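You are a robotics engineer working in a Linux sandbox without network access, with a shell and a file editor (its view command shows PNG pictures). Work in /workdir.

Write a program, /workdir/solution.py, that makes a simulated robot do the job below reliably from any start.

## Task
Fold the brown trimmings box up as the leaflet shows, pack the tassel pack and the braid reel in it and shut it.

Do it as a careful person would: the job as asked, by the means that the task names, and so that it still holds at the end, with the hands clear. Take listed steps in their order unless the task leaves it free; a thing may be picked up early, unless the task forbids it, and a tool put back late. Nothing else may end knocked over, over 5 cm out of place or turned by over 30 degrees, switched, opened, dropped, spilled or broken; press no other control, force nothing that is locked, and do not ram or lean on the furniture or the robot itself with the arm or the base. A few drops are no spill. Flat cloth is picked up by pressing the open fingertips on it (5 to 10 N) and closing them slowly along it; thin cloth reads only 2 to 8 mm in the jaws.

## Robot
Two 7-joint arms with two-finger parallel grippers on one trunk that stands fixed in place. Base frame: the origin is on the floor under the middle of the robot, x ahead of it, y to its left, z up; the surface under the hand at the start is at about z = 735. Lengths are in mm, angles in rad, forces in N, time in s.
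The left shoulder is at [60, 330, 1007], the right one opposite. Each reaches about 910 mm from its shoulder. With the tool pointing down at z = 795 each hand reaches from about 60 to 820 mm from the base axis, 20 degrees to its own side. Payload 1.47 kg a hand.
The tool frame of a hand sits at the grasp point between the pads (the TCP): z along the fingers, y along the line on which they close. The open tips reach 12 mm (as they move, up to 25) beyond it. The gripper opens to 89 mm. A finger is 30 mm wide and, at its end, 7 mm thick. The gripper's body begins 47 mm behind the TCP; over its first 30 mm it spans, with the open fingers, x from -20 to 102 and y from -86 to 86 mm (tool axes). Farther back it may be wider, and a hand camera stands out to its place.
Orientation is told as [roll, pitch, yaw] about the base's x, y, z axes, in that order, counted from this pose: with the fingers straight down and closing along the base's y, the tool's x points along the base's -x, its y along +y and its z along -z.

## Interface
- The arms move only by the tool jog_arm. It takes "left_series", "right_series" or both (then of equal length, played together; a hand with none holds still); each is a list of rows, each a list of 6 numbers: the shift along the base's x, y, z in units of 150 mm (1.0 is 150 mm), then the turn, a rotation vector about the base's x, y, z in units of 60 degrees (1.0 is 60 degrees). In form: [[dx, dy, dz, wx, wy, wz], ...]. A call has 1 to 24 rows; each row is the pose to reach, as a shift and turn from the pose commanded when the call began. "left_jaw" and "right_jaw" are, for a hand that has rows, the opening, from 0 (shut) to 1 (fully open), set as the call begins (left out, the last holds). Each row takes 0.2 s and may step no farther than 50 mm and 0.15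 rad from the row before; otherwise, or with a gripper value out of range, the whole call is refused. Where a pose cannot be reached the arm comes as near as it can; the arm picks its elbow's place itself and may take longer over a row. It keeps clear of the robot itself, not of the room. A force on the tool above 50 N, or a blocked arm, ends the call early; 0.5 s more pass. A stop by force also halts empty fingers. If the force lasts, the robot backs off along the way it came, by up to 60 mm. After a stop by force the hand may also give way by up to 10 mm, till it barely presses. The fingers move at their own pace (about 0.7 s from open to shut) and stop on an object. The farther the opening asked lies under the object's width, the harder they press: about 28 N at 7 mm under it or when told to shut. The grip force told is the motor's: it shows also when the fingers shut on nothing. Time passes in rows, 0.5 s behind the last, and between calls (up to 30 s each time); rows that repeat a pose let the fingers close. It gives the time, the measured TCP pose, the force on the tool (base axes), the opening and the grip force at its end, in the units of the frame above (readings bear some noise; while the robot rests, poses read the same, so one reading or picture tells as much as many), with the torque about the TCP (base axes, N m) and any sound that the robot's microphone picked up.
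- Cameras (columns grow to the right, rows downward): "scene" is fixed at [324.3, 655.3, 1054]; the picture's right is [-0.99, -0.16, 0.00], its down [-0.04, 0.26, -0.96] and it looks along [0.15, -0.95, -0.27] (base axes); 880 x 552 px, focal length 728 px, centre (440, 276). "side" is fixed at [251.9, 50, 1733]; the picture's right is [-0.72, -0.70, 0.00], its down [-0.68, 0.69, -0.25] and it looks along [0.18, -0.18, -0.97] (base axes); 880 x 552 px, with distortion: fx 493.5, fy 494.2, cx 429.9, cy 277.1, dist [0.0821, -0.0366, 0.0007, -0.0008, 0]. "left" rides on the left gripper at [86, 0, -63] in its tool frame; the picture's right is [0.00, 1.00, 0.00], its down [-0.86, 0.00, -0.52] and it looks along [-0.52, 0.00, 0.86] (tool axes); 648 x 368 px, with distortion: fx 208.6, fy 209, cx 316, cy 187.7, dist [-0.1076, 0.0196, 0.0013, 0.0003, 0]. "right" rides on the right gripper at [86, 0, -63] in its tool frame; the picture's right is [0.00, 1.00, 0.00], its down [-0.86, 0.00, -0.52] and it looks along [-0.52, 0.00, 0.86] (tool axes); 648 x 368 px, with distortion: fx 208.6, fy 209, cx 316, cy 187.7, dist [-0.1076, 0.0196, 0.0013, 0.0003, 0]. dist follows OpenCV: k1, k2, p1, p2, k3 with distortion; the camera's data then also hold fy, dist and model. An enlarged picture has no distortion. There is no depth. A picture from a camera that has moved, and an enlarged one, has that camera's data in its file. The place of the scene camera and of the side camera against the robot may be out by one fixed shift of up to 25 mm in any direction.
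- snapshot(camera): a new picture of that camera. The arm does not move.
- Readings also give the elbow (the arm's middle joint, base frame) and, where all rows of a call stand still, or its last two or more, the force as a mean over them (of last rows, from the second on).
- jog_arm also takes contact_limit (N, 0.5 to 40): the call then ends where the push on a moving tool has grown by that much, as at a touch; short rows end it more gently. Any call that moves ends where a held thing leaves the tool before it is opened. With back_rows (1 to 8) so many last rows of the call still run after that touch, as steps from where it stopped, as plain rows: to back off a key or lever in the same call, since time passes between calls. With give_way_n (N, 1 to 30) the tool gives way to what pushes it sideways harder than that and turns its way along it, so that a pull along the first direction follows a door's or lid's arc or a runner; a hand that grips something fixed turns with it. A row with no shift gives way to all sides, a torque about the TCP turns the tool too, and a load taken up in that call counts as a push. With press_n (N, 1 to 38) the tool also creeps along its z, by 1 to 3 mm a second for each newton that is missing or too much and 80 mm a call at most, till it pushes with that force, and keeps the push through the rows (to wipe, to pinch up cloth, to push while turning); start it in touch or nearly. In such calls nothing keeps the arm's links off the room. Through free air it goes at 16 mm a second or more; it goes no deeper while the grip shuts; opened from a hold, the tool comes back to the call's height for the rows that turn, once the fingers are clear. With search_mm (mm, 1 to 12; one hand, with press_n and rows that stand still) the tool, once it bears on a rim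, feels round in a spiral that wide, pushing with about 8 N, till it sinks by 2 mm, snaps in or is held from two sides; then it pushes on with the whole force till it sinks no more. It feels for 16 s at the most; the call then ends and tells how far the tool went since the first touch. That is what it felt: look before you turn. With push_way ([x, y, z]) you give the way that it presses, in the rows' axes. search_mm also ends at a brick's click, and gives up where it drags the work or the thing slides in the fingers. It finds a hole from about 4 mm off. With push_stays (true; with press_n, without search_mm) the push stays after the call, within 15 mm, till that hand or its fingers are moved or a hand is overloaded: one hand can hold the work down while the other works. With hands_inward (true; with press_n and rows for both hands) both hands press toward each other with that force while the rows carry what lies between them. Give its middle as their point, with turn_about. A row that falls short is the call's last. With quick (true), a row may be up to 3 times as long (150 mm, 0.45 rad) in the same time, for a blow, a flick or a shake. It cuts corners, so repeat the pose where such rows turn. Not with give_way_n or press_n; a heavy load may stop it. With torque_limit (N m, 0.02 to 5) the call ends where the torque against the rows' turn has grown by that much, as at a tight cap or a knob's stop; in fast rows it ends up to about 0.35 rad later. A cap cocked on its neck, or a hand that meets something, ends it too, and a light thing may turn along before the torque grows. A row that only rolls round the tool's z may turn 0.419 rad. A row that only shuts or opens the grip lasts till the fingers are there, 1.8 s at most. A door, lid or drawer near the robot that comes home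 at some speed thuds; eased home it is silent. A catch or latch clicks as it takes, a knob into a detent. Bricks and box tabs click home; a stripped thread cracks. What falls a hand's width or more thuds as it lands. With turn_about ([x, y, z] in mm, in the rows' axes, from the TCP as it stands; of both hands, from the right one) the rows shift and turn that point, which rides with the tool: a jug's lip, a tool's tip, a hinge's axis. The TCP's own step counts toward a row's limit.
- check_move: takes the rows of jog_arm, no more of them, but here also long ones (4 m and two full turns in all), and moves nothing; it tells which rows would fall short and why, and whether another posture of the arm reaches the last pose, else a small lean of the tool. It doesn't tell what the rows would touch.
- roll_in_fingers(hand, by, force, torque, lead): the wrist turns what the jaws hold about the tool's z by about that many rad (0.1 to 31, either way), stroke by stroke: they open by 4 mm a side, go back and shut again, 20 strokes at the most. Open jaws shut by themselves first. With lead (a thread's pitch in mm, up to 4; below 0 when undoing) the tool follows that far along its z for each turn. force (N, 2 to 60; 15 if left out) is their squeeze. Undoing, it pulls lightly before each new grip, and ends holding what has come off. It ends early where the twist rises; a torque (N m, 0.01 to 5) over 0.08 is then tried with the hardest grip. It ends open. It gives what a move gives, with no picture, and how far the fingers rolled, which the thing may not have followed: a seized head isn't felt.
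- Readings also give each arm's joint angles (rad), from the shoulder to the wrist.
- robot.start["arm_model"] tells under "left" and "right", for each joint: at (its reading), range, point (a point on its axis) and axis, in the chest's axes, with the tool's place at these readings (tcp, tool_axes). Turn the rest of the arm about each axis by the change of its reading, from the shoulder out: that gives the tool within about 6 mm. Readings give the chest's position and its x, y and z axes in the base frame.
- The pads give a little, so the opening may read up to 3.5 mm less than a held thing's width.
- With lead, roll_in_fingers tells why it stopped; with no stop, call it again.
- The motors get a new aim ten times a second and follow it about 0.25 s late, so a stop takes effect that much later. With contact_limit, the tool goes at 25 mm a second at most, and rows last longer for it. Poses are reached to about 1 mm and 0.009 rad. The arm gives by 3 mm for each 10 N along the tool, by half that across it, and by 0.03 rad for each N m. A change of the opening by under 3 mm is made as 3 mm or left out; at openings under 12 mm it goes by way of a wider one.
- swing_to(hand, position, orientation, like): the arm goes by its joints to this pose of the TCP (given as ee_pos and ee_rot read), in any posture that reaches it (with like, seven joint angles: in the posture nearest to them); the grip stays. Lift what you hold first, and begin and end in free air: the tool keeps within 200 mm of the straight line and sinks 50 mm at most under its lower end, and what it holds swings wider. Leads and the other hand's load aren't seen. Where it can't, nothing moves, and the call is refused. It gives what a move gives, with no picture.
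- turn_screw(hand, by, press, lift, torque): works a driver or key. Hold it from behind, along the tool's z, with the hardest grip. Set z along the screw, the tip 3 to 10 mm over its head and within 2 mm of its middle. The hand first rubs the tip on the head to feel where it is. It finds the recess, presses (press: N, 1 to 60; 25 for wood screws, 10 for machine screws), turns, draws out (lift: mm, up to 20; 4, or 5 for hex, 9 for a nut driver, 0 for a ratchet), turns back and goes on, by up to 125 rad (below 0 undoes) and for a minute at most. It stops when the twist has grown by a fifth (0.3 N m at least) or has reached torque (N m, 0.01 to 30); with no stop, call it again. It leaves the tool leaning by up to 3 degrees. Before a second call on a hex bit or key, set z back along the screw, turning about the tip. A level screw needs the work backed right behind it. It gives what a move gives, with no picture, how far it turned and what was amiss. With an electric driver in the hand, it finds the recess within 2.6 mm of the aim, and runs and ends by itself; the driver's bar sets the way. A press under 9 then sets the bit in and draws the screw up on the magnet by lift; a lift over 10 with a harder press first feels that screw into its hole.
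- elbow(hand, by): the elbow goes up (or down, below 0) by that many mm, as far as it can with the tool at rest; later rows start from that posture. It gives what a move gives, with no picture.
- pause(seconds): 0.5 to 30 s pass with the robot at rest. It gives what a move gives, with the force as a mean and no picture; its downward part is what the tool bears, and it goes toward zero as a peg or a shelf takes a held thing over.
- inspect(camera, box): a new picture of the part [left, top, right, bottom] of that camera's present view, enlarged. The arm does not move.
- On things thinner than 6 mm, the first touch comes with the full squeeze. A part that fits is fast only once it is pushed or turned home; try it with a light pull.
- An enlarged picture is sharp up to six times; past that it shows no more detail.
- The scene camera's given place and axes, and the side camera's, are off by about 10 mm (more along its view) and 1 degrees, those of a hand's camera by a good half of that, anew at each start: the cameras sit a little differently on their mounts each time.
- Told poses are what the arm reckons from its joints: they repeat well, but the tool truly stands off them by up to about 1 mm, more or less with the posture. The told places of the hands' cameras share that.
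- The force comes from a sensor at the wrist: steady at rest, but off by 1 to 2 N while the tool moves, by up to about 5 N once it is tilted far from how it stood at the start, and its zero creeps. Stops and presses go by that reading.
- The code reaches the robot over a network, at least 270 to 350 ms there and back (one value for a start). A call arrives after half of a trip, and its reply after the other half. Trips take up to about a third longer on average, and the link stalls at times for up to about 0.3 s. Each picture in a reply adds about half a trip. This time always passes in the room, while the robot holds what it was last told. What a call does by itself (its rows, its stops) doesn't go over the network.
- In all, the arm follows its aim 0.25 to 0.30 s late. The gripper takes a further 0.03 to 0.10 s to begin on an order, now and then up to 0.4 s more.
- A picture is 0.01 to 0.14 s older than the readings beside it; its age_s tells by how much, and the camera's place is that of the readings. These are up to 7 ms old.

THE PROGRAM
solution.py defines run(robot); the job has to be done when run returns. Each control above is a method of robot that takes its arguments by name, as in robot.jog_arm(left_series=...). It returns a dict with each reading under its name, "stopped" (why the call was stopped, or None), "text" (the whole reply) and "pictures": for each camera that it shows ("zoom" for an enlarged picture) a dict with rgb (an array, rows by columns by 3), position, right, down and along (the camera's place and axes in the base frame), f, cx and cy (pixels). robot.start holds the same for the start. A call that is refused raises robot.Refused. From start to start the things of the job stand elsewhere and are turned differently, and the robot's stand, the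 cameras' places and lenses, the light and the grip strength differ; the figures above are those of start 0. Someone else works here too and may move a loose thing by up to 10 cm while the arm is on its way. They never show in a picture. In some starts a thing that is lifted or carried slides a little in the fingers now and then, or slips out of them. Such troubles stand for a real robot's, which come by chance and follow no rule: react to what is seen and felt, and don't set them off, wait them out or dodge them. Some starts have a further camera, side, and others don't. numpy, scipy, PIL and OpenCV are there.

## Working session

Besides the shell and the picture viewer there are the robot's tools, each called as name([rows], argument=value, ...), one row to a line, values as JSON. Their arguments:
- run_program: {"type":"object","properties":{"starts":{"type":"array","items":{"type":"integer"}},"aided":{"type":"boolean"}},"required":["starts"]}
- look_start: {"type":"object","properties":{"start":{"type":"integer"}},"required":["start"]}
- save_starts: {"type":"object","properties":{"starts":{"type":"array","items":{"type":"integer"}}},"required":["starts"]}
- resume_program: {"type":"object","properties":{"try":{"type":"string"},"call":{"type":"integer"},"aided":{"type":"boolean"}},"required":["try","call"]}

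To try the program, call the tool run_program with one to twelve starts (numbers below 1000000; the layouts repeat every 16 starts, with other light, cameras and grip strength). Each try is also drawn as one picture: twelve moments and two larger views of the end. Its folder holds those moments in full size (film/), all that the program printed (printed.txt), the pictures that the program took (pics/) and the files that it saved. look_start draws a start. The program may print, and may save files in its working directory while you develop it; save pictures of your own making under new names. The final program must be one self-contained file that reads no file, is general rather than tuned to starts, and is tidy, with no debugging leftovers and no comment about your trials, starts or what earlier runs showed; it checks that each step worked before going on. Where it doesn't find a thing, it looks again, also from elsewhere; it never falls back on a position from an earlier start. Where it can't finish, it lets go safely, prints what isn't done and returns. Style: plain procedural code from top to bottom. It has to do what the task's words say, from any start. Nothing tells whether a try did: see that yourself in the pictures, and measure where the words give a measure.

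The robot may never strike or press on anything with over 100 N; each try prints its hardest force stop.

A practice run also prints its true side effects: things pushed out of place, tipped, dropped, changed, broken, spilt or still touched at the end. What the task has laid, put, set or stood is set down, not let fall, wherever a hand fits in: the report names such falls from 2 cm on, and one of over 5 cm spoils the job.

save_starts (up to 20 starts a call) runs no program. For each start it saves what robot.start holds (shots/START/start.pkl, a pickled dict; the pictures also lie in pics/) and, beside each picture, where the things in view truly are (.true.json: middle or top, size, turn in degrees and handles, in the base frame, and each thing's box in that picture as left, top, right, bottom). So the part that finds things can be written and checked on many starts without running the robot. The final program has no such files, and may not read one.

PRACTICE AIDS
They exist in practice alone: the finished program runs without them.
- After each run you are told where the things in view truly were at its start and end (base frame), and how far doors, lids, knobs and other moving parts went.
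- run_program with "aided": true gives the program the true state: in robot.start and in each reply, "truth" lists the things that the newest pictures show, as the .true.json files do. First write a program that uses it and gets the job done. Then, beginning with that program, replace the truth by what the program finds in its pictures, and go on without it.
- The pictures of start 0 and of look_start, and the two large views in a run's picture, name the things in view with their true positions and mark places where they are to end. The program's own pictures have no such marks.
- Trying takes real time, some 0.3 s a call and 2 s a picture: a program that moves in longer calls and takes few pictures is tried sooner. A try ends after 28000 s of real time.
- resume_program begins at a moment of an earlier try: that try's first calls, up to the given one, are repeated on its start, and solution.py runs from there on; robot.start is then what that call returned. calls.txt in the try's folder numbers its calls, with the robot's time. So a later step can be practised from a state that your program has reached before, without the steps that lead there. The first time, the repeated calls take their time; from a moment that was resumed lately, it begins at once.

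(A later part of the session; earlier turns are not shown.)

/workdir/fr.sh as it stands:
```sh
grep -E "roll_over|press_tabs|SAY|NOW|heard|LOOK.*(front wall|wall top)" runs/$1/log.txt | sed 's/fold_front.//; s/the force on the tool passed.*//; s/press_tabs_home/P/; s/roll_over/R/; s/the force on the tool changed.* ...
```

```bash
cd /workdir; cat src/d_steps.py
```

```text
# ---------------------------------------------------------------- folding

LEFT_LEANING = wrist(180, to_v=30)
RIGHT_LEANING = wrist(180, to_v=-30)
RIGHT_FAR = wrist(0, to_v=-30)      # keeps the hand's camera away from the leaflet
LEFT_ACROSS = wrist(270, to_u=-8)
RIGHT_ACROSS = wrist(90)
NEAREST = 215                       # how close a wrist can come to its shoulder


def stand_by(left_turn, right_turn, middle=0, apart=110, height=160):
    """Hold the shut hands over a part of the box, one on either side of it, and look."""
    travel({"left": aim((0, middle + apart, height), left_turn),
            "right": aim((0, middle - apart, height), right_turn)}, opening=0)
    look()


def hold_down(hand, spot, turn, force=25, brace=(0, 0), height=3):
    """Pin the card with one hand so that the other can push on it."""
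    go(hand, aim((*spot, height + 60), turn), aim((*spot, height + 4), turn))
    bear_down(hand, force, brace)


def panel_frame(hinge, out, turn, flank):
    """A function that puts a flank of the fingers so far out from a crease and so high over the table."""
    return lambda distance, height: aim((*(vec(*hinge) + distance * vec(*out)), height), turn, flank)


def lift_edge(hand, at, out, length, force, start, end):
    """Press the fingers' flank on the cut edge of a lying panel and carry the edge up round its crease."""
    out = turned(UP, state["box"][2]) @ (*out, 0)
    edge = length * cos_sin(start)[0]
    take_bearings(hand)
    go(hand, at(edge + 5, 5))
    zero = force_on(hand)
    press(hand, max(3 + zero[2], 1), -UP)
    position, axes = state["told"][hand]
    go(hand, (position - 9 * out, axes), step=3)
    for _ in range(4):
        surplus = force_on(hand) - zero - force * out - 3 * UP
        if abs(surplus @ out) < 1.5 and abs(surplus[2]) < 3:
            break
        go(hand, (state["told"][hand][0] + give(hand, surplus), axes), step=3)
    off = (measured(hand)[0] - at(edge, 0)[0]) @ out
    if abs(off) > 9:
        raise RuntimeError("the edge of a panel was not where it was seen")
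    state["box"] = state["box"] + off * out
    preload = (measured(hand)[0] - state["told"][hand][0]) @ out
    angles = start + (end - start) * np.linspace(0, 1, 24) ** 1.3
    arc = length * np.transpose(cos_sin(angles)) - preload * np.transpose(cos_sin((angles - start) / 2))
    go(hand, *[(state["told"][hand][0] + shift, axes) for shift in (arc[1:] - arc[0]) @ vec(out, UP)])


def fold_panel(name, hand, turn, flank, hinge, out, length, bend):
    """Raise a panel and bend it so far past its place that it springs back to it."""
    at = panel_frame(hinge, out, turn, flank)
    angle = max(state["angles"][name], 0)
    if angle < 22:
        go(hand, at(length + 5, 40))
        lift_edge(hand, at, out, length, 11, angle, 57)
    go(hand, at(length + 5, 0.76 * length), at(length + 5, 0.2 * length))
    take_bearings(hand)

    def behind(angle):
        c, s = cos_sin(angle)
        if angle <= 90:
            return at(length * c + 1.4, length * s - 13)
        return at((length - 13) * c + 1.4 * s, (length - 13) * s + 1.4 * (1 - c) + 5 * abs(turn[2, 1]))

    go(hand, *[behind(angle) for angle in np.linspace(27, bend, 17)])
    insist(hand, behind(bend))
    call("pause", seconds=8)
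    go(hand, *[behind(angle) for angle in np.linspace(bend, 0.45 * bend, 6)])
    rise(HANDS)


def fold_crosswise(name, sign, crease, length, middle, bend):
    """Fold a side or a wing: the far one with the right hand, the near one with the left."""
    hand, holder = ("right", "left") if sign > 0 else ("left", "right")
    turns = {"left": LEFT_LEANING, "right": RIGHT_FAR if sign > 0 else RIGHT_LEANING}
    places = {"left": middle + 11, "right": middle - 11}
    move({hand: [aim((sign * (crease + length + 20), places[hand], 100), turns[hand])],
          holder: [aim((-10 * sign, places[holder], 100), turns[holder])]})
    hold_down(holder, (-10 * sign, places[holder]), turns[holder], brace=(6 * sign, 0))
    fold_panel(name, hand, turns[hand], 15, (sign * crease, places[hand]), (sign, 0), length, bend)


def fold_side(name, more):
    fold_crosswise(name, 1 if "far" in name else -1, 91.5, 55.3, 0, 148 + more)


def fold_wing(name, more):
    fold_crosswise(name, 1 if "far" in name else -1, 87, 47.8, -216, 155 + more)


def fold_flap(name, more):
    move({"right": [aim((0, -343, 100), RIGHT_ACROSS)], "left": [aim((0, -175, 100), LEFT_LEANING)]})
    hold_down("left", (0, -175), LEFT_LEANING, brace=(0, -6))
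    fold_panel(name, "right", RIGHT_ACROSS, -15, (0, -274.8), (0, -1), 48.2, 95 + more)


def fold_ear(name, more):
    """Sweep an ear round its upright crease. It is pushed low down, or its corner would dig into the card below."""
    side, end = (1 if "far" in name else -1), (1 if "front" in name else -1)
    hand, holder, holding = ("left", "right", RIGHT_LEANING) if end > 0 else ("right", "left", LEFT_LEANING)

    def behind(angle, height=8):
        c, s = cos_sin(angle)
        along, normal = vec(-side * s, end * c, 0), vec(side * c, end * s, 0)
        reach = np.interp(angle, (30, 90), (50, 42))
        point = vec(side * 91.5, end * 73.2, height) + reach * along + (1.4 + 15 * abs(c) + 5 * abs(s)) * normal
        if end > 0:
            return aim(point, wrist(180, to_v=20))
        cramped = max(NEAREST - np.linalg.norm((to_base(point) - state["arms"][hand]["point"][0])[:2]), 0)
        return aim(point, wrist(180, to_v=np.interp(angle, (30, 80), (0, -15)), to_u=0.21 * cramped))

    start, bend = min(state["angles"][name], 60) - 15, 140 + 5 * end
    move({hand: [behind(start, 100)], holder: [aim((0, -45 * end, 100), holding)]})
    hold_down(holder, (0, -45 * end), holding, force=20)
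    go(hand, behind(start), step=25)
    go(hand, *[behind(angle) for angle in np.linspace(start, 60, 12)])
    go(hand, *[behind(angle) for angle in np.linspace(60, bend, 9)])
    call("pause", seconds=5)
    go(hand, *[behind(angle) for angle in np.linspace(bend, 55, 6)])
    if end > 0:
        # The ears have bent the side outward; it has to stand upright for the front wall to pass over them.
        go(hand, *[aim((side * u, v, z), wrist(180, to_v=35)) for u, v, z in ((120, 110, 30), (120, 55, 35))])
        go(hand, *[aim((side * u, 55, 35), wrist(180, to_v=35)) for u in (105, 105, 105, 118)], step=8)
    rise(HANDS)


def at_front(v, z, lean=-8):
    """The left hand's pose for work on the front wall; the fingertips span 30 mm across the wall."""
    return aim((0, v, z), wrist(270, to_u=lean))


def raise_front():
    """Lift the lying front wall so far that the fingers can get behind it."""
    at = panel_frame((0, 76.7), (0, 1), LEFT_ACROSS, -15)
    hold_down("right", (0, -42), RIGHT_LEANING, brace=(0, 4))
    for _ in range(3):
        go("left", at(122, 40))
        lift_edge("left", at, (0, 1), 115.1, 9, 0, 56)
        go("left", at(122, 100))
        look()
        if state["angles"]["front wall"] > 7:
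            rise(["right"], 20)
            return
    raise RuntimeError("its edge slips off the fingers")


def roll_over():
    """Stand the front wall up and bend its inner half down into the box.

    The fingers shift inward only while they ride on the very end of the card. Dragged under more load,
    the wall would wedge itself between the sides.
    """
    go("left", at_front(214, 75), at_front(214, 10))
    take_bearings("left")
    if state["angles"]["wall top"] + state["angles"]["inner wall"] < 65:
        go("left", *[at_front(93 + 115 * c, 115 * s - 16) for c, s in zip(*cos_sin(np.linspace(13, 90, 12)))])
        go("left", at_front(69, 101), at_front(48, 88), at_front(36, 78), at_front(16, 74), step=10)
        go("left", at_front(17, 58), at_front(21, 40), at_front(32, 25), step=5)
    else:
        # Creases that have been bent before are too limp to lead the wall: it is carried up by its ridge.
        def on_ridge(angle, radius):
            c, s = cos_sin(angle + 3)
            return aim((0, 76.7 + radius * c, 1.4 + radius * s), wrist(270, 0.85 * (90 - angle), -8))

        go("left", at_front(150, 10), at_front(95, 35), at_front(145, 40), at_front(145, 70), on_ridge(51, 75), step=20)
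        go("left", *[on_ridge(angle, 58.5) for angle in np.linspace(51, 90, 10)], step=5)
        go("left", at_front(56, 60), at_front(48, 53), at_front(35, 41), at_front(32, 25), step=4)
    if np.linalg.norm(force_on("left")) < 1.5:
        raise RuntimeError("its inner half slipped off the fingers")
    go("left", at_front(42, 19), at_front(55, 16), step=3)


def press_tabs_home():
    """Lean the hand along the wall: its body then presses on the top while the fingers keep the inner half in."""
    lean = -27 if posture("left", at_front(30, 17, 32)) is None else 27
    insist("left", at_front(53, 17))
    strain = state["told"]["left"][0] - at_front(53, 17)[0]
    go("left", *[(position + strain, axes) for position, axes in (at_front(53, 17, part) for part in np.linspace(-8, lean, 8))])
    for force in (30, 34, 37):
        try:
            bear_down("left", force, brace=(0, 4), wait=8)
        except RuntimeError:
            go("left", at_front(55, 15, lean))
        if state["clicks"] >= 2:
            break
    rise(["left"], 25)
    go("left", at_front(45, 30, lean), at_front(45, 75))
    if state["clicks"] < 2:
        go("left", at_front(73, 75))
        if go("left", at_front(73, 52), contact_limit=5)["stopped"]:
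            bear_down("left", 36, wait=10)


def fold_front(name, more):
    """Raise the front wall, roll its inner half over the ears and press its tabs into the slots."""
    move({"left": [at_front(214, 120)], "right": [aim((0, -42, 100), RIGHT_LEANING)]})
    if state["angles"][name] <= 7:
        raise_front()
    hold_down("right", (0, -42), RIGHT_LEANING, force=28, brace=(0, -5))
    pinned = measured("right")[0]
    roll_over()
    state["box"] = state["box"] + (measured("right")[0] - pinned) * (1, 1, 0)
    press_tabs_home()
    rise(HANDS)


def behind_lid(angle, lap, u=0):
    """The right hand's flank behind the end of the lid, which stands at an angle about the back crease."""
    c, s = cos_sin(angle)
    return aim((u, -78 - 199 * c, 199 * s - lap), RIGHT_ACROSS, -15)


def on_lid(slope, distance, turn, u=0):
    """The right hand's flank on the lid, which rises at a slope from the top of the upright back wall."""
    c, s = cos_sin(slope)
    return aim((u, -76.6 + distance * c - 1.4 * s, 56.4 + distance * s + 1.4 * c), turn, -15)


def fold_back(name, more):
    """Take the lid by its flap and raise the back wall with it until it meets the ears."""

    def grip(angles, distance=26):
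        directions = np.cumsum(angles)
        out, up = vec(55, 143.2, distance) @ np.transpose(cos_sin(directions))
        return aim((0, -76.6 - out, 1.4 + up), wrist(180, to_v=max(directions[2] - 90, -35)))

    start = [state["angles"][panel] for panel in ("back wall", "lid", "flap")]
    upright, at_rest = (89, 2, 24), (38, 4, 52)
    move({"left": [aim((0, -25, 110), LEFT_LEANING)], "right": [grip(start, 140)]})
    hold_down("left", (0, -25), LEFT_LEANING)
    go("right", grip(start, 70), opening=32, wait=2)
    go("right", grip(start), step=15)
    go("right", opening=0)
    try:
        go("right", *[grip(angles, 26 - angles[0] / 35) for angles in np.linspace(start, upright, 20)], wait=4)
        call("pause", seconds=4)
        go("right", *[grip(angles, 26 - angles[0] / 35) for angles in np.linspace(upright, at_rest, 12)])
    finally:
        go("right", opening=32)
    go("right", grip(at_rest, 75), step=20)
    rise(["left"], 150)


def best_place():
    """Where the box should lie: square to the robot, in reach of both hands and clear of the board."""
    room = 100 if is_done("front wall") else 242
    reach = 395 - np.sqrt(660 ** 2 - (state["work_x"] - 70) ** 2)
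    return vec(state["work_x"], min(max(state["box"][1], reach), state["board_edge"] - room), 0)


def shift_box(name, more):
    """Take the box by its upright far side and slide it to its best place."""
    start, goal = state["box"], best_place()
    grip = (91.5, 0, 22)
    travel({"left": aim((-40, 170, 160), LEFT_LEANING, frame=(goal[0], max(goal[1], start[1]), 0)),
            "right": aim((91.5, -40, 130), RIGHT_ACROSS)})
    go("right", aim((91.5, 0, 80), RIGHT_ACROSS), opening=50, wait=2)
    go("right", aim(grip, RIGHT_ACROSS), step=20)
    go("right", opening=0)
    try:
        if opening_of("right") > 8:
            raise RuntimeError("the fingers did not close on the side of the box")
        go("right", *[aim(grip, RIGHT_ACROSS, frame=frame) for frame in np.linspace(start, goal, 6)], step=15)
        state["box"] = goal
    finally:
        go("right", opening=40)
    rise(["right"], 130)


# ---------------------------------------------------------------- packing and shutting

def over_thing(name, lift):
    """The left hand's pose so far above its grip on a thing."""
    x, y, top, heading = state["things"][name]
    width, height, place, yaw = THINGS[name]
    return aim((0, 0, top - height + 3 + lift), wrist(yaw), opening=width, frame=(x, y, heading))


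def pick_up(name):
    width = THINGS[name][0]
    travel({"left": over_thing(name, 130)}, opening=89)
    for _ in range(4):
        if not find_thing(name):
            raise RuntimeError("it is not where it was seen")
        if np.linalg.norm(over_thing(name, 45)[0] - state["told"]["left"][0]) < 6:
            break
        go("left", over_thing(name, 45), opening=width + 28)
    else:
        raise RuntimeError("it does not lie still")
    go("left", over_thing(name, 28))
    go("left", over_thing(name, 0), contact_limit=6)
    if measured("left")[0][2] > over_thing(name, 7)[0][2]:
        raise RuntimeError("the fingers came down on something")
    go("left", opening=width - 8)
    if abs(opening_of("left") - width) > 4.5:
        go("left", opening=89)
        raise RuntimeError("the fingers did not get hold of it")


def pack(name, more):
    """Pick a thing up with the left hand and set it down on the floor of the box."""
    width, height, place, yaw = THINGS[name]

    def over_place(lift):
        return aim((*place, lift), wrist(yaw), opening=width)

    pick_up(name)
    try:
        start, axes = over_thing(name, 25)
        end = over_place(78)[0]
        low = max(1 - 170 / np.linalg.norm(end - start), 0)
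        near = start + low * (end - start) * (1, 1, 0)
        go("left", (start, axes), (near, axes), (vec(*near[:2], end[2]), axes), over_place(78), over_place(24), step=22)
        go("left", over_place(2), step=3, contact_limit=4)
    except RuntimeError:
        if abs(opening_of("left") - width) < 4.5:
            position, axes = state["told"]["left"]
            go("left", (vec(*position[:2], over_place(2)[0][2]), axes), contact_limit=4)
        raise
    finally:
        go("left", opening=width + 10)
    rise(["left"], 130)
    state["things"][name] = (*over_place(0)[0][:2], height + 3, state["box"][2])
    if not find_thing(name) or np.hypot(*(to_box((*state["things"][name][:2], TABLE))[:2] - place)) > 12:
        raise RuntimeError("it does not lie in its place")
    state["packed"].add(name)


def shut_lid(name, more):
    """Swing the lid over, wings inside, then curl its flap in behind the front wall and press the lid down."""
    holding, tucking, backing = wrist(270, to_u=-40), wrist(270, to_v=10), wrist(90, to_v=-7)

    def on_flap(slope, curl, sag):
        (c, s), (a, b) = cos_sin(slope), cos_sin(slope - curl)
        return aim((0, -76.6 - sag + 143.2 * c + 21 * a - 1.4 * b, 56.4 + 143.2 * s + 21 * b + 1.4 * a), tucking, -15)

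    move({"left": [aim((-80, 80, 125), holding)], "right": [aim((-20, -300, 160), RIGHT_ACROSS)]})
    hold_down("left", (-80, 80), holding, force=20, height=62)
    go("right", aim((-20, -300, 55), RIGHT_ACROSS),
       *[behind_lid(angle, np.interp(angle, (60, 90), (30, 42)), -20) for angle in np.linspace(25, 90, 9)],
       *[on_lid(slope, np.interp(slope, (33, 90), (104, 100)), wrist(90, to_v=np.interp(slope, (60, 90), (-20, 0))), -20)
         for slope in np.linspace(80, 33, 8)])
    probe()
    rise(["left"], 70)
    go("left", aim((-90, 150, 90), holding), aim((0, 150, 150), tucking), on_flap(35, 45, 0))
    probe()
    go("left", on_flap(31, 66, 0), step=5)
    go("right", on_lid(45, 103, wrist(90, to_v=-20), -20),
       *[aim(point, backing, -15) for point in ((0, -100, 120), (0, -92, 11), (0, -77.5, 11))])
    probe()
    go("left", *[on_flap(*stage) for stage in ((28, 84, 6), (25, 96, 7), (22, 101, 7), (19, 101, 7))], step=5)
    probe()
    go("left", on_flap(10.5, 96, 7), step=5)
    call("pause", seconds=5)
    probe()
    go("left", *[aim(point, tucking) for point in ((0, 92, 60), (0, 95, 115), (0, 40, 115))], step=20)
    probe()
    go("left", aim((0, 40, 57), tucking), step=10)
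    call("pause", seconds=8)
    go("right", aim((0, -112, 10), RIGHT_ACROSS))
    rise(HANDS, 150)


# ---------------------------------------------------------------- the job

def survey():
    spots = {"left": (450, 130, 270), "right": (450, -260, 270)}
    travel({hand: aim(spots[hand], wrist(180), frame=(0, 0, 0)) for hand in HANDS})
    look()
    for name in THINGS:
        find_thing(name)
    (ax, ay, *_), (bx, by, *_) = state["things"].values()
    along = vec(ax - bx, ay - by) / np.hypot(ax - bx, ay - by)
    state["board_edge"] = (ay + by) / 2 - 100 * abs(along[1]) - 70 * abs(along[0])
    state["work_x"] = state["box"][0] + np.interp(state["box"][0], (340, 530), (55, -15))
    stand_by(LEFT_ACROSS, RIGHT_ACROSS, -40, 130, 200)


def let_go():
    """Lift the hands clear, the one that pins the box last. One that is hemmed in follows the other."""
    first, second = sorted(HANDS, key=lambda hand: force_on(hand)[2])
    for hand in (first, second, first):
        try:
            rise([hand], 130)
        except (RuntimeError, state["robot"].Refused) as trouble:
            print(f"lifting the {hand} hand: {trouble}")


TRAY_VIEW = (LEFT_LEANING, RIGHT_LEANING)
OPEN_VIEW = (wrist(270), RIGHT_ACROSS, -120, 200, 200)

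# The steps in the leaflet's order: what does each, how the hands wait for it, and the angles that it leaves.
STEPS = {
    "far side": (fold_side, (LEFT_LEANING, RIGHT_FAR), {"far side": 87, "far back ear": -13, "far front ear": -13}),
    "placing": (shift_box, None, {}),
    "near side": (fold_side, TRAY_VIEW, {"near side": 87, "near back ear": -13, "near front ear": -13}),
    "far back ear": (fold_ear, TRAY_VIEW, {"far back ear": 78}),
    "near back ear": (fold_ear, TRAY_VIEW, {"near back ear": 78}),
    "far front ear": (fold_ear, TRAY_VIEW, {"far front ear": 85}),
    "near front ear": (fold_ear, TRAY_VIEW, {"near front ear": 85}),
    "front wall": (fold_front, (LEFT_ACROSS, RIGHT_LEANING),
                   {"front wall": 90, "wall top": 88, "inner wall": 91, "far front ear": 90, "near front ear": 90,
                    "far side": 89, "near side": 89}),
    "near wing": (fold_wing, (*TRAY_VIEW, -180), {"near wing": 92}),
    "far wing": (fold_wing, (LEFT_LEANING, RIGHT_FAR, -180), {"far wing": 92}),
    "flap": (fold_flap, (LEFT_LEANING, RIGHT_ACROSS, -180), {"flap": 57}),
    "back wall": (fold_back, (*TRAY_VIEW, -180), {"back wall": 37, "lid": 5, "flap": 50}),
    "tassel pack": (pack, OPEN_VIEW, {}),
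    "braid reel": (pack, OPEN_VIEW, {}),
    "lid": (shut_lid, OPEN_VIEW, {"back wall": 88, "lid": 93, "flap": 86, "far back ear": 88, "near back ear": 88}),
}


def is_done(name):
    angles = state["angles"]
    if name == "placing":
        return all(abs(state["box"] - best_place()) < (15, 20, 4))
    if name in THINGS:
        return name in state["packed"]
    return angles[name] > STEPS[name][2][name] - 15


def next_step():
    return None if is_done("lid") else next(name for name in STEPS if not is_done(name))


def work():
    tries = dict.fromkeys(STEPS, 0)
    name, view = next_step(), TRAY_VIEW
    for _ in range(60):
        try:
            view = name and STEPS[name][1] or view
            stand_by(*view)
            expected, name = name, next_step()
            if name is None or tries[name] >= (6 if name == "placing" else 3):
                return
            if name == expected or STEPS[name][1] is None or STEPS[name][1] is view:
                tries[name] += 1
                STEPS[name][0](name, 4 * (tries[name] - 1))
                state["angles"].update(STEPS[name][2])
                name = next_step()
        except (RuntimeError, state["robot"].Refused) as trouble:
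            print(f"{name}: {trouble}")
            let_go()


def run(robot):
    state.update(robot=robot, reading=robot.start, arms=robot.start["arm_model"], chest=vec(*robot.start["chest position"]))
    state.update(told={hand: measured(hand) for hand in HANDS}, things={}, packed=set(), clicks=0)
    survey()
    work()
```

```bash
cd /workdir; cat src/dev_log.py src/dev_truth.py src/dev_resume.py src/dev_x.py
```

```text
# ================================================================ DEV: logging and dataset
import pickle, time as _time, traceback
np.set_printoptions(suppress=True); _log = open('log.txt', 'w', buffering=1); D = {'n': 0, 'truth': {}, 'fresh': {}, 't0': _time.time(), 'ang': {}}
def log(*a): _log.write(' '.join(str(x) for x in a) + '\n')
def tname(n):
    n = n.replace('brown trimmings box', '').strip() or 'base'
    return n.replace('left', 'far').replace('right', 'near').replace('lid wing', 'wing').replace('lid flap', 'flap')
KNOWN = ('time', 'left_', 'right_', 'chest', 'left joints allow', 'right joints allow', 'stops so far')
_call = call
def call(control, **k):
    who = [f.name for f in traceback.extract_stack()[:-1] if f.name not in ('move', 'go', '<lambda>', 'call', '<listcomp>', '<dictcomp>')][-2:]
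    try: r = _call(control, **k)
    except Exception as e:
        log('REFUSED', control, who, str(e)[:300]); raise
    D['n'] += 1
    for t in r.get('truth') or []:
        if control in ('snapshot', 'inspect'): D['truth'][tname(t['name'])] = D['fresh'][tname(t['name'])] = t
    if control in ('snapshot', 'inspect'):
        c = dict(list(r['pictures'].values())[0]); c['rgb'] = cv2.imencode('.png', c['rgb'])[1]
        pickle.dump(dict(cam=k['camera'], pic=c, truth={tname(t['name']): t for t in r.get('truth') or []}, who=who, stage=D.get('stage'),
                         hands={h: (*measured(h), opening_of(h)) for h in HANDS}, box=state.get('box'), angles=dict(state.get('angles', {}))), open(f"p{D['n']:03d}.pkl", 'wb'))
    elif control != 'check_move':
        s = f"[{D['n']}] {r['time']:.0f}s {'/'.join(who)}{'' if control == 'jog_arm' else ' ' + control}:"
        for h in HANDS:
            B = turned(UP, state['box'][2]) if 'box' in state else np.eye(3); F = vec(*r[h + '_wrist_force']) @ B
            if h + '_series' in k or k.get('hand') == h or np.linalg.norm(F) > 3:
                p = to_box(fingertip(h)) if 'box' in state else fingertip(h)
                q = np.array(r[h + '_joint angles']); lo, hi = np.transpose(state['arms'][h]['range']); m = np.minimum(q - lo, hi - q)
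                s += f" {h[0].upper()}{p.round(1).tolist()} F{F.round(0).astype(int).tolist()}" + (f" w{opening_of(h)}" if opening_of(h) > .5 else '') + (f" LIM q{m.argmin() + 1}={np.degrees(q[m.argmin()]):.0f}" if m.min() < .12 else '')
        log(s.replace(', ', ','), ' | '.join(l[:160] for l in r['text'].split('\n') if not l.startswith(KNOWN)))
    return r
LOC = {'back wall': (0, -76.64), 'front wall': (0, 76.7), 'far side': (91.5, 0), 'near side': (-91.5, 0)}
def true_frame(T):
    a = [LOC[k] for k in LOC if k in T]; b = [T[k]['pivot'][:2] for k in LOC if k in T]
    if 'base' in T: a.append((0, 0)); b.append(T['base']['centre'][:2])
    if len(a) < 3: return None
    a = np.array(a); b = np.array(b); a0 = a - a.mean(0); b0 = b - b.mean(0)
    th = np.degrees(np.arctan2((a0[:, 0] * b0[:, 1] - a0[:, 1] * b0[:, 0]).sum(), (a0 * b0).sum()))
    return vec(*(b.mean(0) - turned(UP, th)[:2, :2] @ a.mean(0)), th)
def zoom(p=(0, 0, 30), cam='scene', half=200):
    c = D['cams'].get(cam) or D['cams']['scene']; cam = cam if cam in D['cams'] else 'scene'
    d = to_base(p) - c['position']; z = d @ c['along']; H, W = c['rgb'].shape[:2]
    x = c['cx'] + c['f'] * (d @ c['right']) / z; y = c['cy'] + c['f'] * (d @ c['down']) / z; a = min(half * c['f'] / z, W / 2); b = a * H / W
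    x = np.clip(x, a, W - a); y = np.clip(y, b, H - b)
    r = _call('inspect', camera=cam, box=[int(x - a), int(y - b), int(x + a), int(y + b)]); D['n'] += 1
    for t in r.get('truth') or []: D['truth'][tname(t['name'])] = D['fresh'][tname(t['name'])] = t
    cv2.imwrite(f"z{D['n']:03d}.jpg", r['pictures']['zoom']['rgb'][..., ::-1])
def changed():
    s = ''
    for k, t in sorted(D['fresh'].items()):
        if 'now' in t and abs(t['now'] - D['ang'].get(k, 0)) > 1: s += f" {k}={t['now']}"; D['ang'][k] = t['now']
    return s
_run = run
def run(robot):
    D['cams'] = robot.start.get('pictures') or {}
    if 'scene' not in D['cams']: D['cams'] = robot.snapshot(camera='scene')['pictures']
    for t in robot.start.get('truth') or []: D['truth'][tname(t['name'])] = t
    try: _run(robot)
    except Exception as e:
        log('EXC', traceback.format_exc()[-900:]); zoom()
    log('real seconds', round(_time.time() - D['t0']))
def print(*a):
    log('SAY', *a)
    if 'box' in state: D['fresh'] = {}; zoom(); log('   NOW', changed())
_look = None
def probe():
    D['fresh'] = {}; zoom((0,0,60),half=170); zoom((0,0,60),cam='side',half=170); f = true_frame(D['fresh']); log('   PROBE', None if f is None else (f - state['box']).round(1), changed())
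def look():
    n = D['n']; D['fresh'] = {}
    for h in HANDS: call('snapshot', camera=h)
    if true_frame(D['fresh']) is None or len([1 for t in D['fresh'].values() if 'now' in t]) < 13: call('snapshot', camera='scene') if 'box' not in state else zoom((0,-50,40),half=260)
    f = true_frame(D['fresh'])
    if f is not None: state['box'] = f
    state.setdefault('angles', {k: 0 for k in list(STEPS) + ['inner wall', 'wall top']}).update({k: t['now'] for k, t in D['fresh'].items() if 'now' in t})
    log('   LOOK', state['box'].round(1), changed())
    pickle.dump(dict(box=state['box'], angles=dict(state['angles']), fresh=D['fresh']), open(f"t{n + 1:03d}.pkl", 'wb'))
def find_thing(k):
    call('snapshot', camera='left'); t = D['truth'][k]
    state['things'][k] = (*t['centre'][:2], t['foot_top_z'][1] - TABLE, (t['yaw'] + 80) % 180 - 80 if 'tassel' in k else 0)
    log('   THING', k, state['things'][k]); return True
ARMS={'left': {'at': [0.07069, 0.16581, 0.46321, 1.8319, -0.08029, 1.16256, -2.58082], 'range': [[-3.05433, 3.05433], [-2.02458, 2.05949], [-3.05433, 3.05433], [-0.05236, 3.15905], [-3.05433, 3.05433], [-1.65806, 3.10669], [-3.05433, 3.05433]], 'point': [[60.0, 330.0, 0.0], [60.0, 330.0, 0.0], [108.2, 326.6, 289.0], [152.8, 299.9, 281.2], [448.3, 121.8, 216.1], [448.3, 121.8, 216.1], [512.7, 81.4, 119.1]], 'axis': [[0.0, 0.0, -1.0], [0.0707, 0.9975, 0.0], [-0.1646, 0.0117, -0.9863], [0.5028, 0.8612, -0.0737], [-0.7773, 0.4879, 0.3972], [0.5316, 0.847, -0.0001], [0.0003, -0.0001, 1.0]], 'slides': [False, False, False, False, False, False, False], 'tcp': [512.6, 81.4, -30.7], 'tool_axes': [[-1.0, -0.0003, 0.0003], [-0.0003, 1.0, 0.0001], [-0.0003, 0.0001, -1.0]]}, 'right': {'at': [-0.97791, -0.66113, 0.69516, 2.1869, 0.40177, 1.49557, 2.71503], 'range': [[-3.05433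, 3.05433], [-2.02458, 2.05949], [-3.05433, 3.05433], [-0.05236, 3.15905], [-3.05433, 3.05433], [-1.65806, 3.10669], [-3.05433, 3.05433]], 'point': [[60.0, -330.0, 0.0], [60.0, -330.0, 0.0], [-40.5, -180.8, 231.3], [5.2, -188.4, 256.0], [333.5, -304.0, 302.6], [333.5, -304.0, 302.6], [402.9, -335.8, 205.9]], 'axis': [[0.0, 0.0, 1.0], [0.8294, 0.5587, 0.0], [-0.343, 0.5092, 0.7893], [0.3545, 0.8484, -0.3932], [0.9082, -0.4125, -0.0713], [0.4133, 0.9106, -0.0034], [0.0021, -0.0047, -1.0]], 'slides': [False, False, False, False, False, False, False], 'tcp': [403.2, -336.5, 56.1], 'tool_axes': [[-1.0, -0.0004, -0.0021], [-0.0004, 1.0, -0.0047], [0.0021, -0.0047, -1.0]]}}
def resume(robot,*box):
    state.update(robot=robot, reading=robot.start, arms=ARMS, chest=vec(0,0,1007), box=vec(*box), clicks=0, things={})
    if 'left_ee_pos' not in robot.start: call('pause',seconds=0.5)
    state['told']={}
    for h in HANDS:
        F=vec(*state['reading'][h+'_wrist_force']);p,R=measured(h)
        state['told'][h]=(p-give(h,F) if np.linalg.norm(F)>3 else p,R)
_ro = roll_over
def roll_over():
    _ro(); probe()
    if not D.get('inj') and abs(state['work_x'] - 420) < 14: D['inj'] = 1; raise RuntimeError('injected')
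```

```bash
cd /workdir; for s in 18 37; do echo == $s; sh fr.sh 034_start$s | head -50; done
```

```text
== 18
 LOOK [ 486.8 -148.4 0.2] f.side=88.3 front=14.4 wall top=1.9
[151] 279s R/roll_over: L[-0.2,213.7,10.2] F[1,0,0] R[-0.0,-42.4,3.7] F[2,3,28] 
[152] 282s R/roll_over: L[-0.1,92.8,99.6] F[0,1,1] R[-0.1,-42.5,3.7] F[2,3,28] 
[153] 285s R/roll_over: L[0.1,15.5,75.4] F[1,1,2] R[-0.1,-42.7,3.7] F[0,2,29] 
[154] 288s R/roll_over: L[-0.6,28.6,27.3] F[1,-4,2] R[-0.1,-42.7,3.7] F[0,2,29] 
[155] 291s R/roll_over: L[-1.8,41.8,20.7] F[3,-16,0] R[-0.1,-41.7,3.8] F[1,4,29] 
[158] 293s P/insist: L[-2.2,45.1,22.8] F[0,-22,6] R[-0.4,-39.8,3.6] F[1,7,29] 
[159] 294s P/insist: L[-2.0,45.8,22.9] F[-5,-25,14] R[-0.4,-39.3,3.6] F[1,8,28] 
[160] 296s P: L[-1.4,46.6,23.1] F[-3,-23,15] LIM q7=169 R[-0.2,-39.0,3.6] F[1,8,29] 
[161] 299s P/bear_down: L[-1.4,46.9,23.0] F[-4,-22,22] LIM q7=170 R[-0.1,-38.8,3.6] F[2,9,28] 
[162] 302s P/bear_down: L[-1.0,46.3,22.5] F[0,-2,3] LIM q7=170 R[-0.1,-38.7,3.6] F[2,9,27] stopped in row 9 (left hand): the arm was blocked
[163] 303s P: L[-0.4,46.8,21.4] F[1,-11,7] LIM q7=169 R[-0.1,-38.7,3.6] F[2,9,28] 
[164] 306s P/bear_down: L[-2.0,44.3,13.0] F[4,-21,28] LIM q7=170 R[-0.2,-38.7,3.6] F[2,9,28] 
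[165] 307s P/rise: L[-2.5,45.8,22.3] F[0,-3,0] R[-0.2,-38.7,3.7] F[2,8,27] 
[166] 308s P: L[-0.3,46.7,74.9] F[1,0,0] R[-0.2,-38.9,3.7] F[1,8,27] 
[167] 310s P: L[0.4,74.4,75.4] F[0,0,0] R[-0.3,-39.2,3.7] F[2,8,26] 
[168] 311s P: L[0.2,74.4,52.3] F[0,0,0] R[-0.3,-39.5,3.7] F[2,8,26] 
 LOOK [ 485.6 -144.2 0.3] f.fe=86.0 front=39.2 inner=36.5 n.fe=84.1 n.side=88.1 wall top=49.6
[177] 322s R/roll_over: L[0.4,214.0,10.6] F[0,0,0] R[0.4,-42.6,3.4] F[1,4,29] 
[178] 326s R/roll_over: L[-0.8,120.9,61.9] F[1,0,0] R[0.4,-42.7,3.4] F[1,3,28] 
[179] 332s R/roll_over: L[-0.5,73.9,61.5] F[-1,1,4] R[0.3,-42.8,3.4] F[1,3,28] 
[180] 336s R/roll_over: L[-0.8,31.1,25.9] F[0,-1,2] R[0.3,-42.9,3.4] F[1,3,28] 
[181] 339s R/roll_over: L[-1.7,43.6,20.5] F[2,-15,1] R[0.2,-42.6,3.4] F[1,4,29] 
[184] 341s P/insist: L[-1.7,46.4,21.3] F[0,-20,5] R[0.4,-41.1,3.8] F[1,6,28] 
[185] 342s P/insist: L[-1.6,47.6,21.5] F[-3,-23,10] R[0.6,-40.2,3.6] F[1,6,28] 
[186] 344s P: L[-0.9,48.6,21.5] F[-3,-19,13] R[0.7,-39.5,3.6] F[2,7,27] 
[187] 347s P/bear_down: L[-0.5,48.5,19.1] F[-1,-22,21] R[0.7,-39.4,3.6] F[2,7,28] 
[188] 349s P/bear_down: L[-0.3,48.5,16.5] F[-1,-24,26] R[0.6,-39.2,3.6] F[2,8,28] 
[189] 352s P/bear_down: L[-0.4,48.6,16.6] F[-1,-2,2] R[0.5,-38.9,3.5] F[2,8,27] stopped in row 9 (left hand): the arm was blocked
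[190] 353s P: L[-0.1,49.0,16.1] F[2,-10,1] R[0.5,-39.0,3.5] F[1,7,29] 
[191] 355s P/rise: L[0.4,49.1,24.1] F[0,-3,0] R[0.5,-39.0,3.5] F[1,7,28] 
[192] 357s P: L[0.4,46.5,73.8] F[0,-1,0] R[0.5,-39.1,3.5] F[1,7,28] 
[193] 358s P: L[0.3,73.7,74.0] F[0,0,0] R[0.5,-39.2,3.5] F[1,7,28] 
[194] 360s P: L[0.6,73.9,61.7] F[0,0,1] R[0.5,-39.3,3.5] F[1,7,28] stopped in row 1 (left hand): touch
[195] 362s P/bear_down: L[0.7,72.2,58.6] F[0,0,35] R[0.3,-39.4,3.5] F[2,7,27] 
 LOOK [ 484.8 -139.6 0.2] f.fe=87.2 front=49.8 inner=51.6 n.fe=85.6 wall top=55.4
[205] 375s R/roll_over: L[0.2,214.4,10.0] F[1,0,0] R[0.6,-42.4,3.4] F[1,3,29] 
[206] 380s R/roll_over: L[0.2,121.4,62.3] F[1,1,0] R[0.6,-42.5,3.4] F[1,3,28] 
[207] 385s R/roll_over: L[-0.1,74.1,61.6] F[0,2,3] R[0.5,-42.6,3.4] F[1,3,28] 
[208] 389s R/roll_over: L[-1.0,31.1,25.8] F[0,-2,1] R[0.5,-42.8,3.4] F[1,3,28] 
[209] 392s R/roll_over: L[-1.8,45.7,18.9] F[2,-14,0] R[0.5,-42.5,3.4] F[1,3,28] 
[212] 394s P/insist: L[-1.8,47.5,19.3] F[0,-17,2] R[0.5,-41.8,3.4] F[1,4,28] 
[213] 395s P/insist: L[-1.6,49.2,19.2] F[-2,-19,4] R[0.6,-40.6,3.4] F[2,6,28] 
[214] 396s P/insist: L[-1.3,50.0,19.3] F[-6,-19,7] R[0.7,-40.3,3.4] F[2,6,28] 
[215] 398s P: L[-0.5,53.8,18.5] F[-4,-19,9] R[0.7,-38.9,3.5] F[2,8,28] 
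[216] 401s P/bear_down: L[0.6,54.2,14.1] F[0,-24,22] R[0.7,-38.7,3.5] F[3,8,27] 
[217] 403s P/bear_down: L[1.1,54.7,12.8] F[-1,-23,26] R[0.6,-38.6,3.5] F[3,9,27] 
[218] 406s P/bear_down: L[1.8,55.3,11.9] F[-1,-22,30] R[0.6,-38.4,3.5] F[3,9,27] 
[219] 407s P/rise: L[-1.0,56.3,20.6] F[1,-7,0] R[0.6,-38.4,3.4] F[2,9,28] 
[220] 410s P: L[1.6,48.7,76.0] F[0,0,0] R[0.6,-38.6,3.4] F[2,8,28] 
== 37
 LOOK [ 387.6 -153.6 0.3] front=15.3 n.side=87.7
[147] 283s R/roll_over: L[-0.8,214.3,9.8] F[0,0,0] R[-0.9,-42.3,2.8] F[2,3,27] 
[148] 286s R/roll_over: L[-0.1,93.5,98.7] F[0,2,0] R[-0.9,-42.4,2.8] F[2,3,28] 
[149] 289s R/roll_over: L[-0.7,16.4,74.2] F[0,1,2] R[-0.9,-42.5,2.8] F[2,3,27] 
[150] 292s R/roll_over: L[-0.5,28.9,27.0] F[0,-3,2] R[-0.9,-42.5,2.8] F[2,3,27] 
[151] 295s R/roll_over: L[-2.0,42.9,20.7] F[0,-17,0] R[-1.2,-41.2,2.7] F[1,6,28] 
[154] 297s P/insist: L[-1.5,45.7,22.7] F[-2,-21,7] R[-1.2,-40.4,2.6] F[2,9,27] 
[155] 298s P/insist: L[-1.5,46.4,22.8] F[-5,-26,12] R[-1.0,-39.9,2.7] F[2,10,27] 
[156] 301s P: L[-0.6,48.5,22.7] F[-4,-28,18] R[-1.3,-38.1,2.7] F[3,14,26] 
[157] 304s P/bear_down: L[-0.5,49.0,22.7] F[-5,-26,22] R[-1.3,-38.0,2.7] F[3,14,26] 
[158] 306s P/bear_down: L[-0.5,49.3,23.1] F[-4,-26,25] R[-1.4,-37.9,2.7] F[3,14,26] 
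[159] 309s P/bear_down: L[-0.5,49.8,22.9] F[-4,-27,28] R[-1.4,-37.8,2.7] F[3,14,26] 
[160] 311s P/rise: L[-0.6,49.5,22.4] F[0,-8,1] R[-1.4,-37.8,2.7] F[2,14,27] 
[161] 313s P: L[1.3,50.4,73.6] F[0,0,0] R[-1.2,-39.0,2.6] F[1,11,28] 
[162] 314s P: L[1.2,79.1,73.9] F[0,0,1] R[-1.2,-39.3,2.6] F[1,10,28] 
[163] 316s P: L[1.0,78.1,57.4] F[0,0,1] R[-1.4,-39.7,2.7] F[1,10,28] stopped in row 1 (left hand): touch
[164] 319s P/bear_down: L[-8.9,94.7,11.1] F[1,-1,3] R[-1.4,-40.0,2.6] F[1,9,27] 
 LOOK [ 384.5 -143.9 0.1] f.fe=93.4 flap=50.4 front=13.7 n.fe=93.4 wall top=107.6
[260] 529s R/roll_over: L[0.2,213.7,10.0] F[0,-1,0] R[-0.6,-43.6,2.8] F[1,2,27] 
[261] 532s R/roll_over: L[7.4,121.4,34.8] F[-1,2,2] R[1.6,-54.3,3.8] F[-2,-1,7] stopped in row 10 (left hand): 
SAY front wall: a move was stopped: stopped in row 10 (left hand): 
 NOW back=31.6 f.fe=85.0 f.side=73.7 front=41.5 inner=41.6 lid=-1.1 n.fe=84.4 n.side=74.1 wall top=65.2
 LOOK [ 388.7 -156.4 -1.9] front=27.2 wall top=63.8
[273] 548s R/roll_over: L[0.4,213.2,10.9] F[-1,0,0] R[-1.5,-42.8,2.8] F[0,3,28] 
[274] 552s R/roll_over: L[-0.7,120.8,61.8] F[0,0,1] R[-1.4,-43.6,2.8] F[0,2,29] 
[275] 558s R/roll_over: L[-0.0,74.1,61.0] F[-2,1,3] R[-1.5,-43.7,2.8] F[1,1,29] 
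[276] 562s R/roll_over: L[3.5,33.9,56.8] F[-3,1,6] R[-1.2,-44.3,3.8] F[-1,2,7] stopped in row 18 (left hand): 
SAY front wall: a move was stopped: stopped in row 18 (left hand): 
 NOW back=4.8 f.be=75.6 f.fe=127.7 f.side=90.9 front=67.9 inner=39.9 n.fe=88.2 n.side=89.7 wall top=73.8
 LOOK [ 389.4 -158.3 -2. ] f.fe=84.9 front=34.3 inner=41.4 n.fe=84.7 wall top=63.9
```

```bash
cd /workdir; for s in 46 47; do echo == $s; sh fr.sh 033_start$s | head -24; done
```

```text
== 46
 LOOK [ 515.8 -271. -0. ] f.side=85.1 front=7.1 n.side=85.8 wall top=1.6
 LOOK [ 515.8 -270.8 -0. ] f.side=83.1 front=13.3 n.side=84.1 wall top=2.9
[160] 306s R: L[0.4,214.5,10.1] F[0,0,0] R[-1.2,-42.3,3.5] F[1,3,27] 
[161] 309s R: L[-0.3,93.3,99.0] F[0,2,1] R[-1.3,-42.4,3.4] F[0,3,30] 
[162] 312s R: L[1.1,16.1,77.4] F[0,2,4] R[-1.2,-42.5,3.4] F[0,3,30] 
[163] 316s R: L[0.9,19.4,53.1] F[-1,-7,25] R[-1.2,-42.5,3.5] F[1,3,29] 
[164] 318s R: L[-2.7,44.3,20.3] F[3,-12,0] R[-1.5,-41.5,3.5] F[0,4,28] 
[165] 319s P/insist: L[-2.7,53.2,17.3] F[-2,-10,2] R[-1.3,-42.2,3.5] F[0,4,28] 
[166] 320s P/insist: L[-0.7,53.4,16.1] F[-3,-8,2] R[-1.3,-42.1,3.5] F[0,4,28] 
[167] 321s P/insist: L[0.2,53.6,15.7] F[-3,-8,1] R[-1.3,-42.1,3.5] F[0,4,28] 
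[168] 324s P: L[4.8,53.1,17.8] F[3,-9,1] R[-1.3,-42.1,3.5] F[0,4,28] 
[169] 326s P/bear_down: L[3.0,53.3,14.0] F[6,-17,24] R[-1.4,-42.0,3.5] F[1,5,28] 
[170] 330s P/bear_down: L[2.0,53.1,13.1] F[1,0,1] R[-1.5,-41.8,3.5] F[1,5,27] stopped in row 9 (left hand): the arm was blocked
[171] 331s P: L[1.1,54.0,15.2] F[3,-3,1] R[-1.5,-41.8,3.5] F[0,5,28] 
[172] 333s P/bear_down: L[-0.3,53.9,11.5] F[8,-14,30] R[-1.6,-41.7,3.5] F[0,5,28] heard: click, click
[173] 335s P/rise: L[2.7,53.6,22.9] F[1,-2,-1] R[-1.6,-41.7,3.4] F[0,5,28] 
[174] 336s P: L[-0.3,45.9,74.4] F[0,0,0] R[-1.6,-41.8,3.5] F[0,4,28] 
 LOOK [ 514.4 -270.2 0.3] f.fe=89.6 f.side=88.8 front=89.6 inner=99.5 n.fe=89.6 n.side=88.8 wall top=79.7
 LOOK [ 516.3 -129.9 0.1] f.be=83.2 flap=46.3 inner=106.1 lid=12.8 wall top=72.8
 LOOK [ 516.4 -127.6 -0.3] back=87.8 flap=86.2 inner=103.2 lid=93.6 wall top=75.9
== 47
 LOOK [ 390.6 -109. 0.2] f.side=85.5 front=7.7 n.side=86.2 wall top=1.2
 LOOK [ 390.6 -108.6 0.3] f.side=83.8 front=13.5 n.side=84.7
[160] 309s R: L[0.1,214.2,10.5] F[0,0,0] R[-0.8,-41.8,3.4] F[0,3,29] 
[161] 312s R: L[0.0,93.1,99.9] F[0,1,1] R[-0.8,-41.8,3.4] F[0,3,29] 
[162] 316s R: L[0.4,15.5,76.5] F[1,2,4] R[-0.8,-41.9,3.4] F[0,2,29] 
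[163] 319s R: L[-1.0,28.7,28.1] F[-1,-2,2] R[-0.8,-42.0,3.4] F[0,2,29] 
[164] 322s R: L[-1.1,45.5,19.9] F[-1,-12,0] R[-0.9,-41.5,3.4] F[0,4,29] 
[165] 323s P/insist: L[-1.1,53.3,17.7] F[-2,-12,2] R[-0.8,-41.7,3.4] F[0,4,29] 
[166] 324s P/insist: L[-0.9,53.5,17.4] F[-4,-10,3] R[-0.8,-41.6,3.4] F[0,4,29] 
[167] 325s P/insist: L[0.4,53.5,16.4] F[-4,-10,2] R[-0.8,-41.6,3.4] F[0,4,29] 
[168] 327s P: L[-1.5,53.4,16.0] F[-6,-9,4] R[-0.7,-41.4,3.4] F[0,4,29] 
[169] 330s P/bear_down: L[1.0,53.6,10.6] F[-2,-14,24] R[-0.3,-41.1,3.4] F[1,4,28] heard: click, click
[170] 332s P/rise: L[-3.0,54.1,20.7] F[1,-8,-5] R[-0.4,-40.9,3.4] F[0,5,28] 
[171] 334s P: L[2.2,49.1,76.7] F[0,0,0] R[-0.4,-40.9,3.4] F[0,4,29] 
 LOOK [ 389.6 -108.6 0.3] f.fe=89.6 f.side=88.7 front=89.7 inner=103.0 n.fe=89.6 n.side=88.7 wall top=76.0
 LOOK [ 388.8 -107.7 0.2] f.be=82.5 flap=46.1 inner=104.9 lid=10.0 wall top=74.1
```

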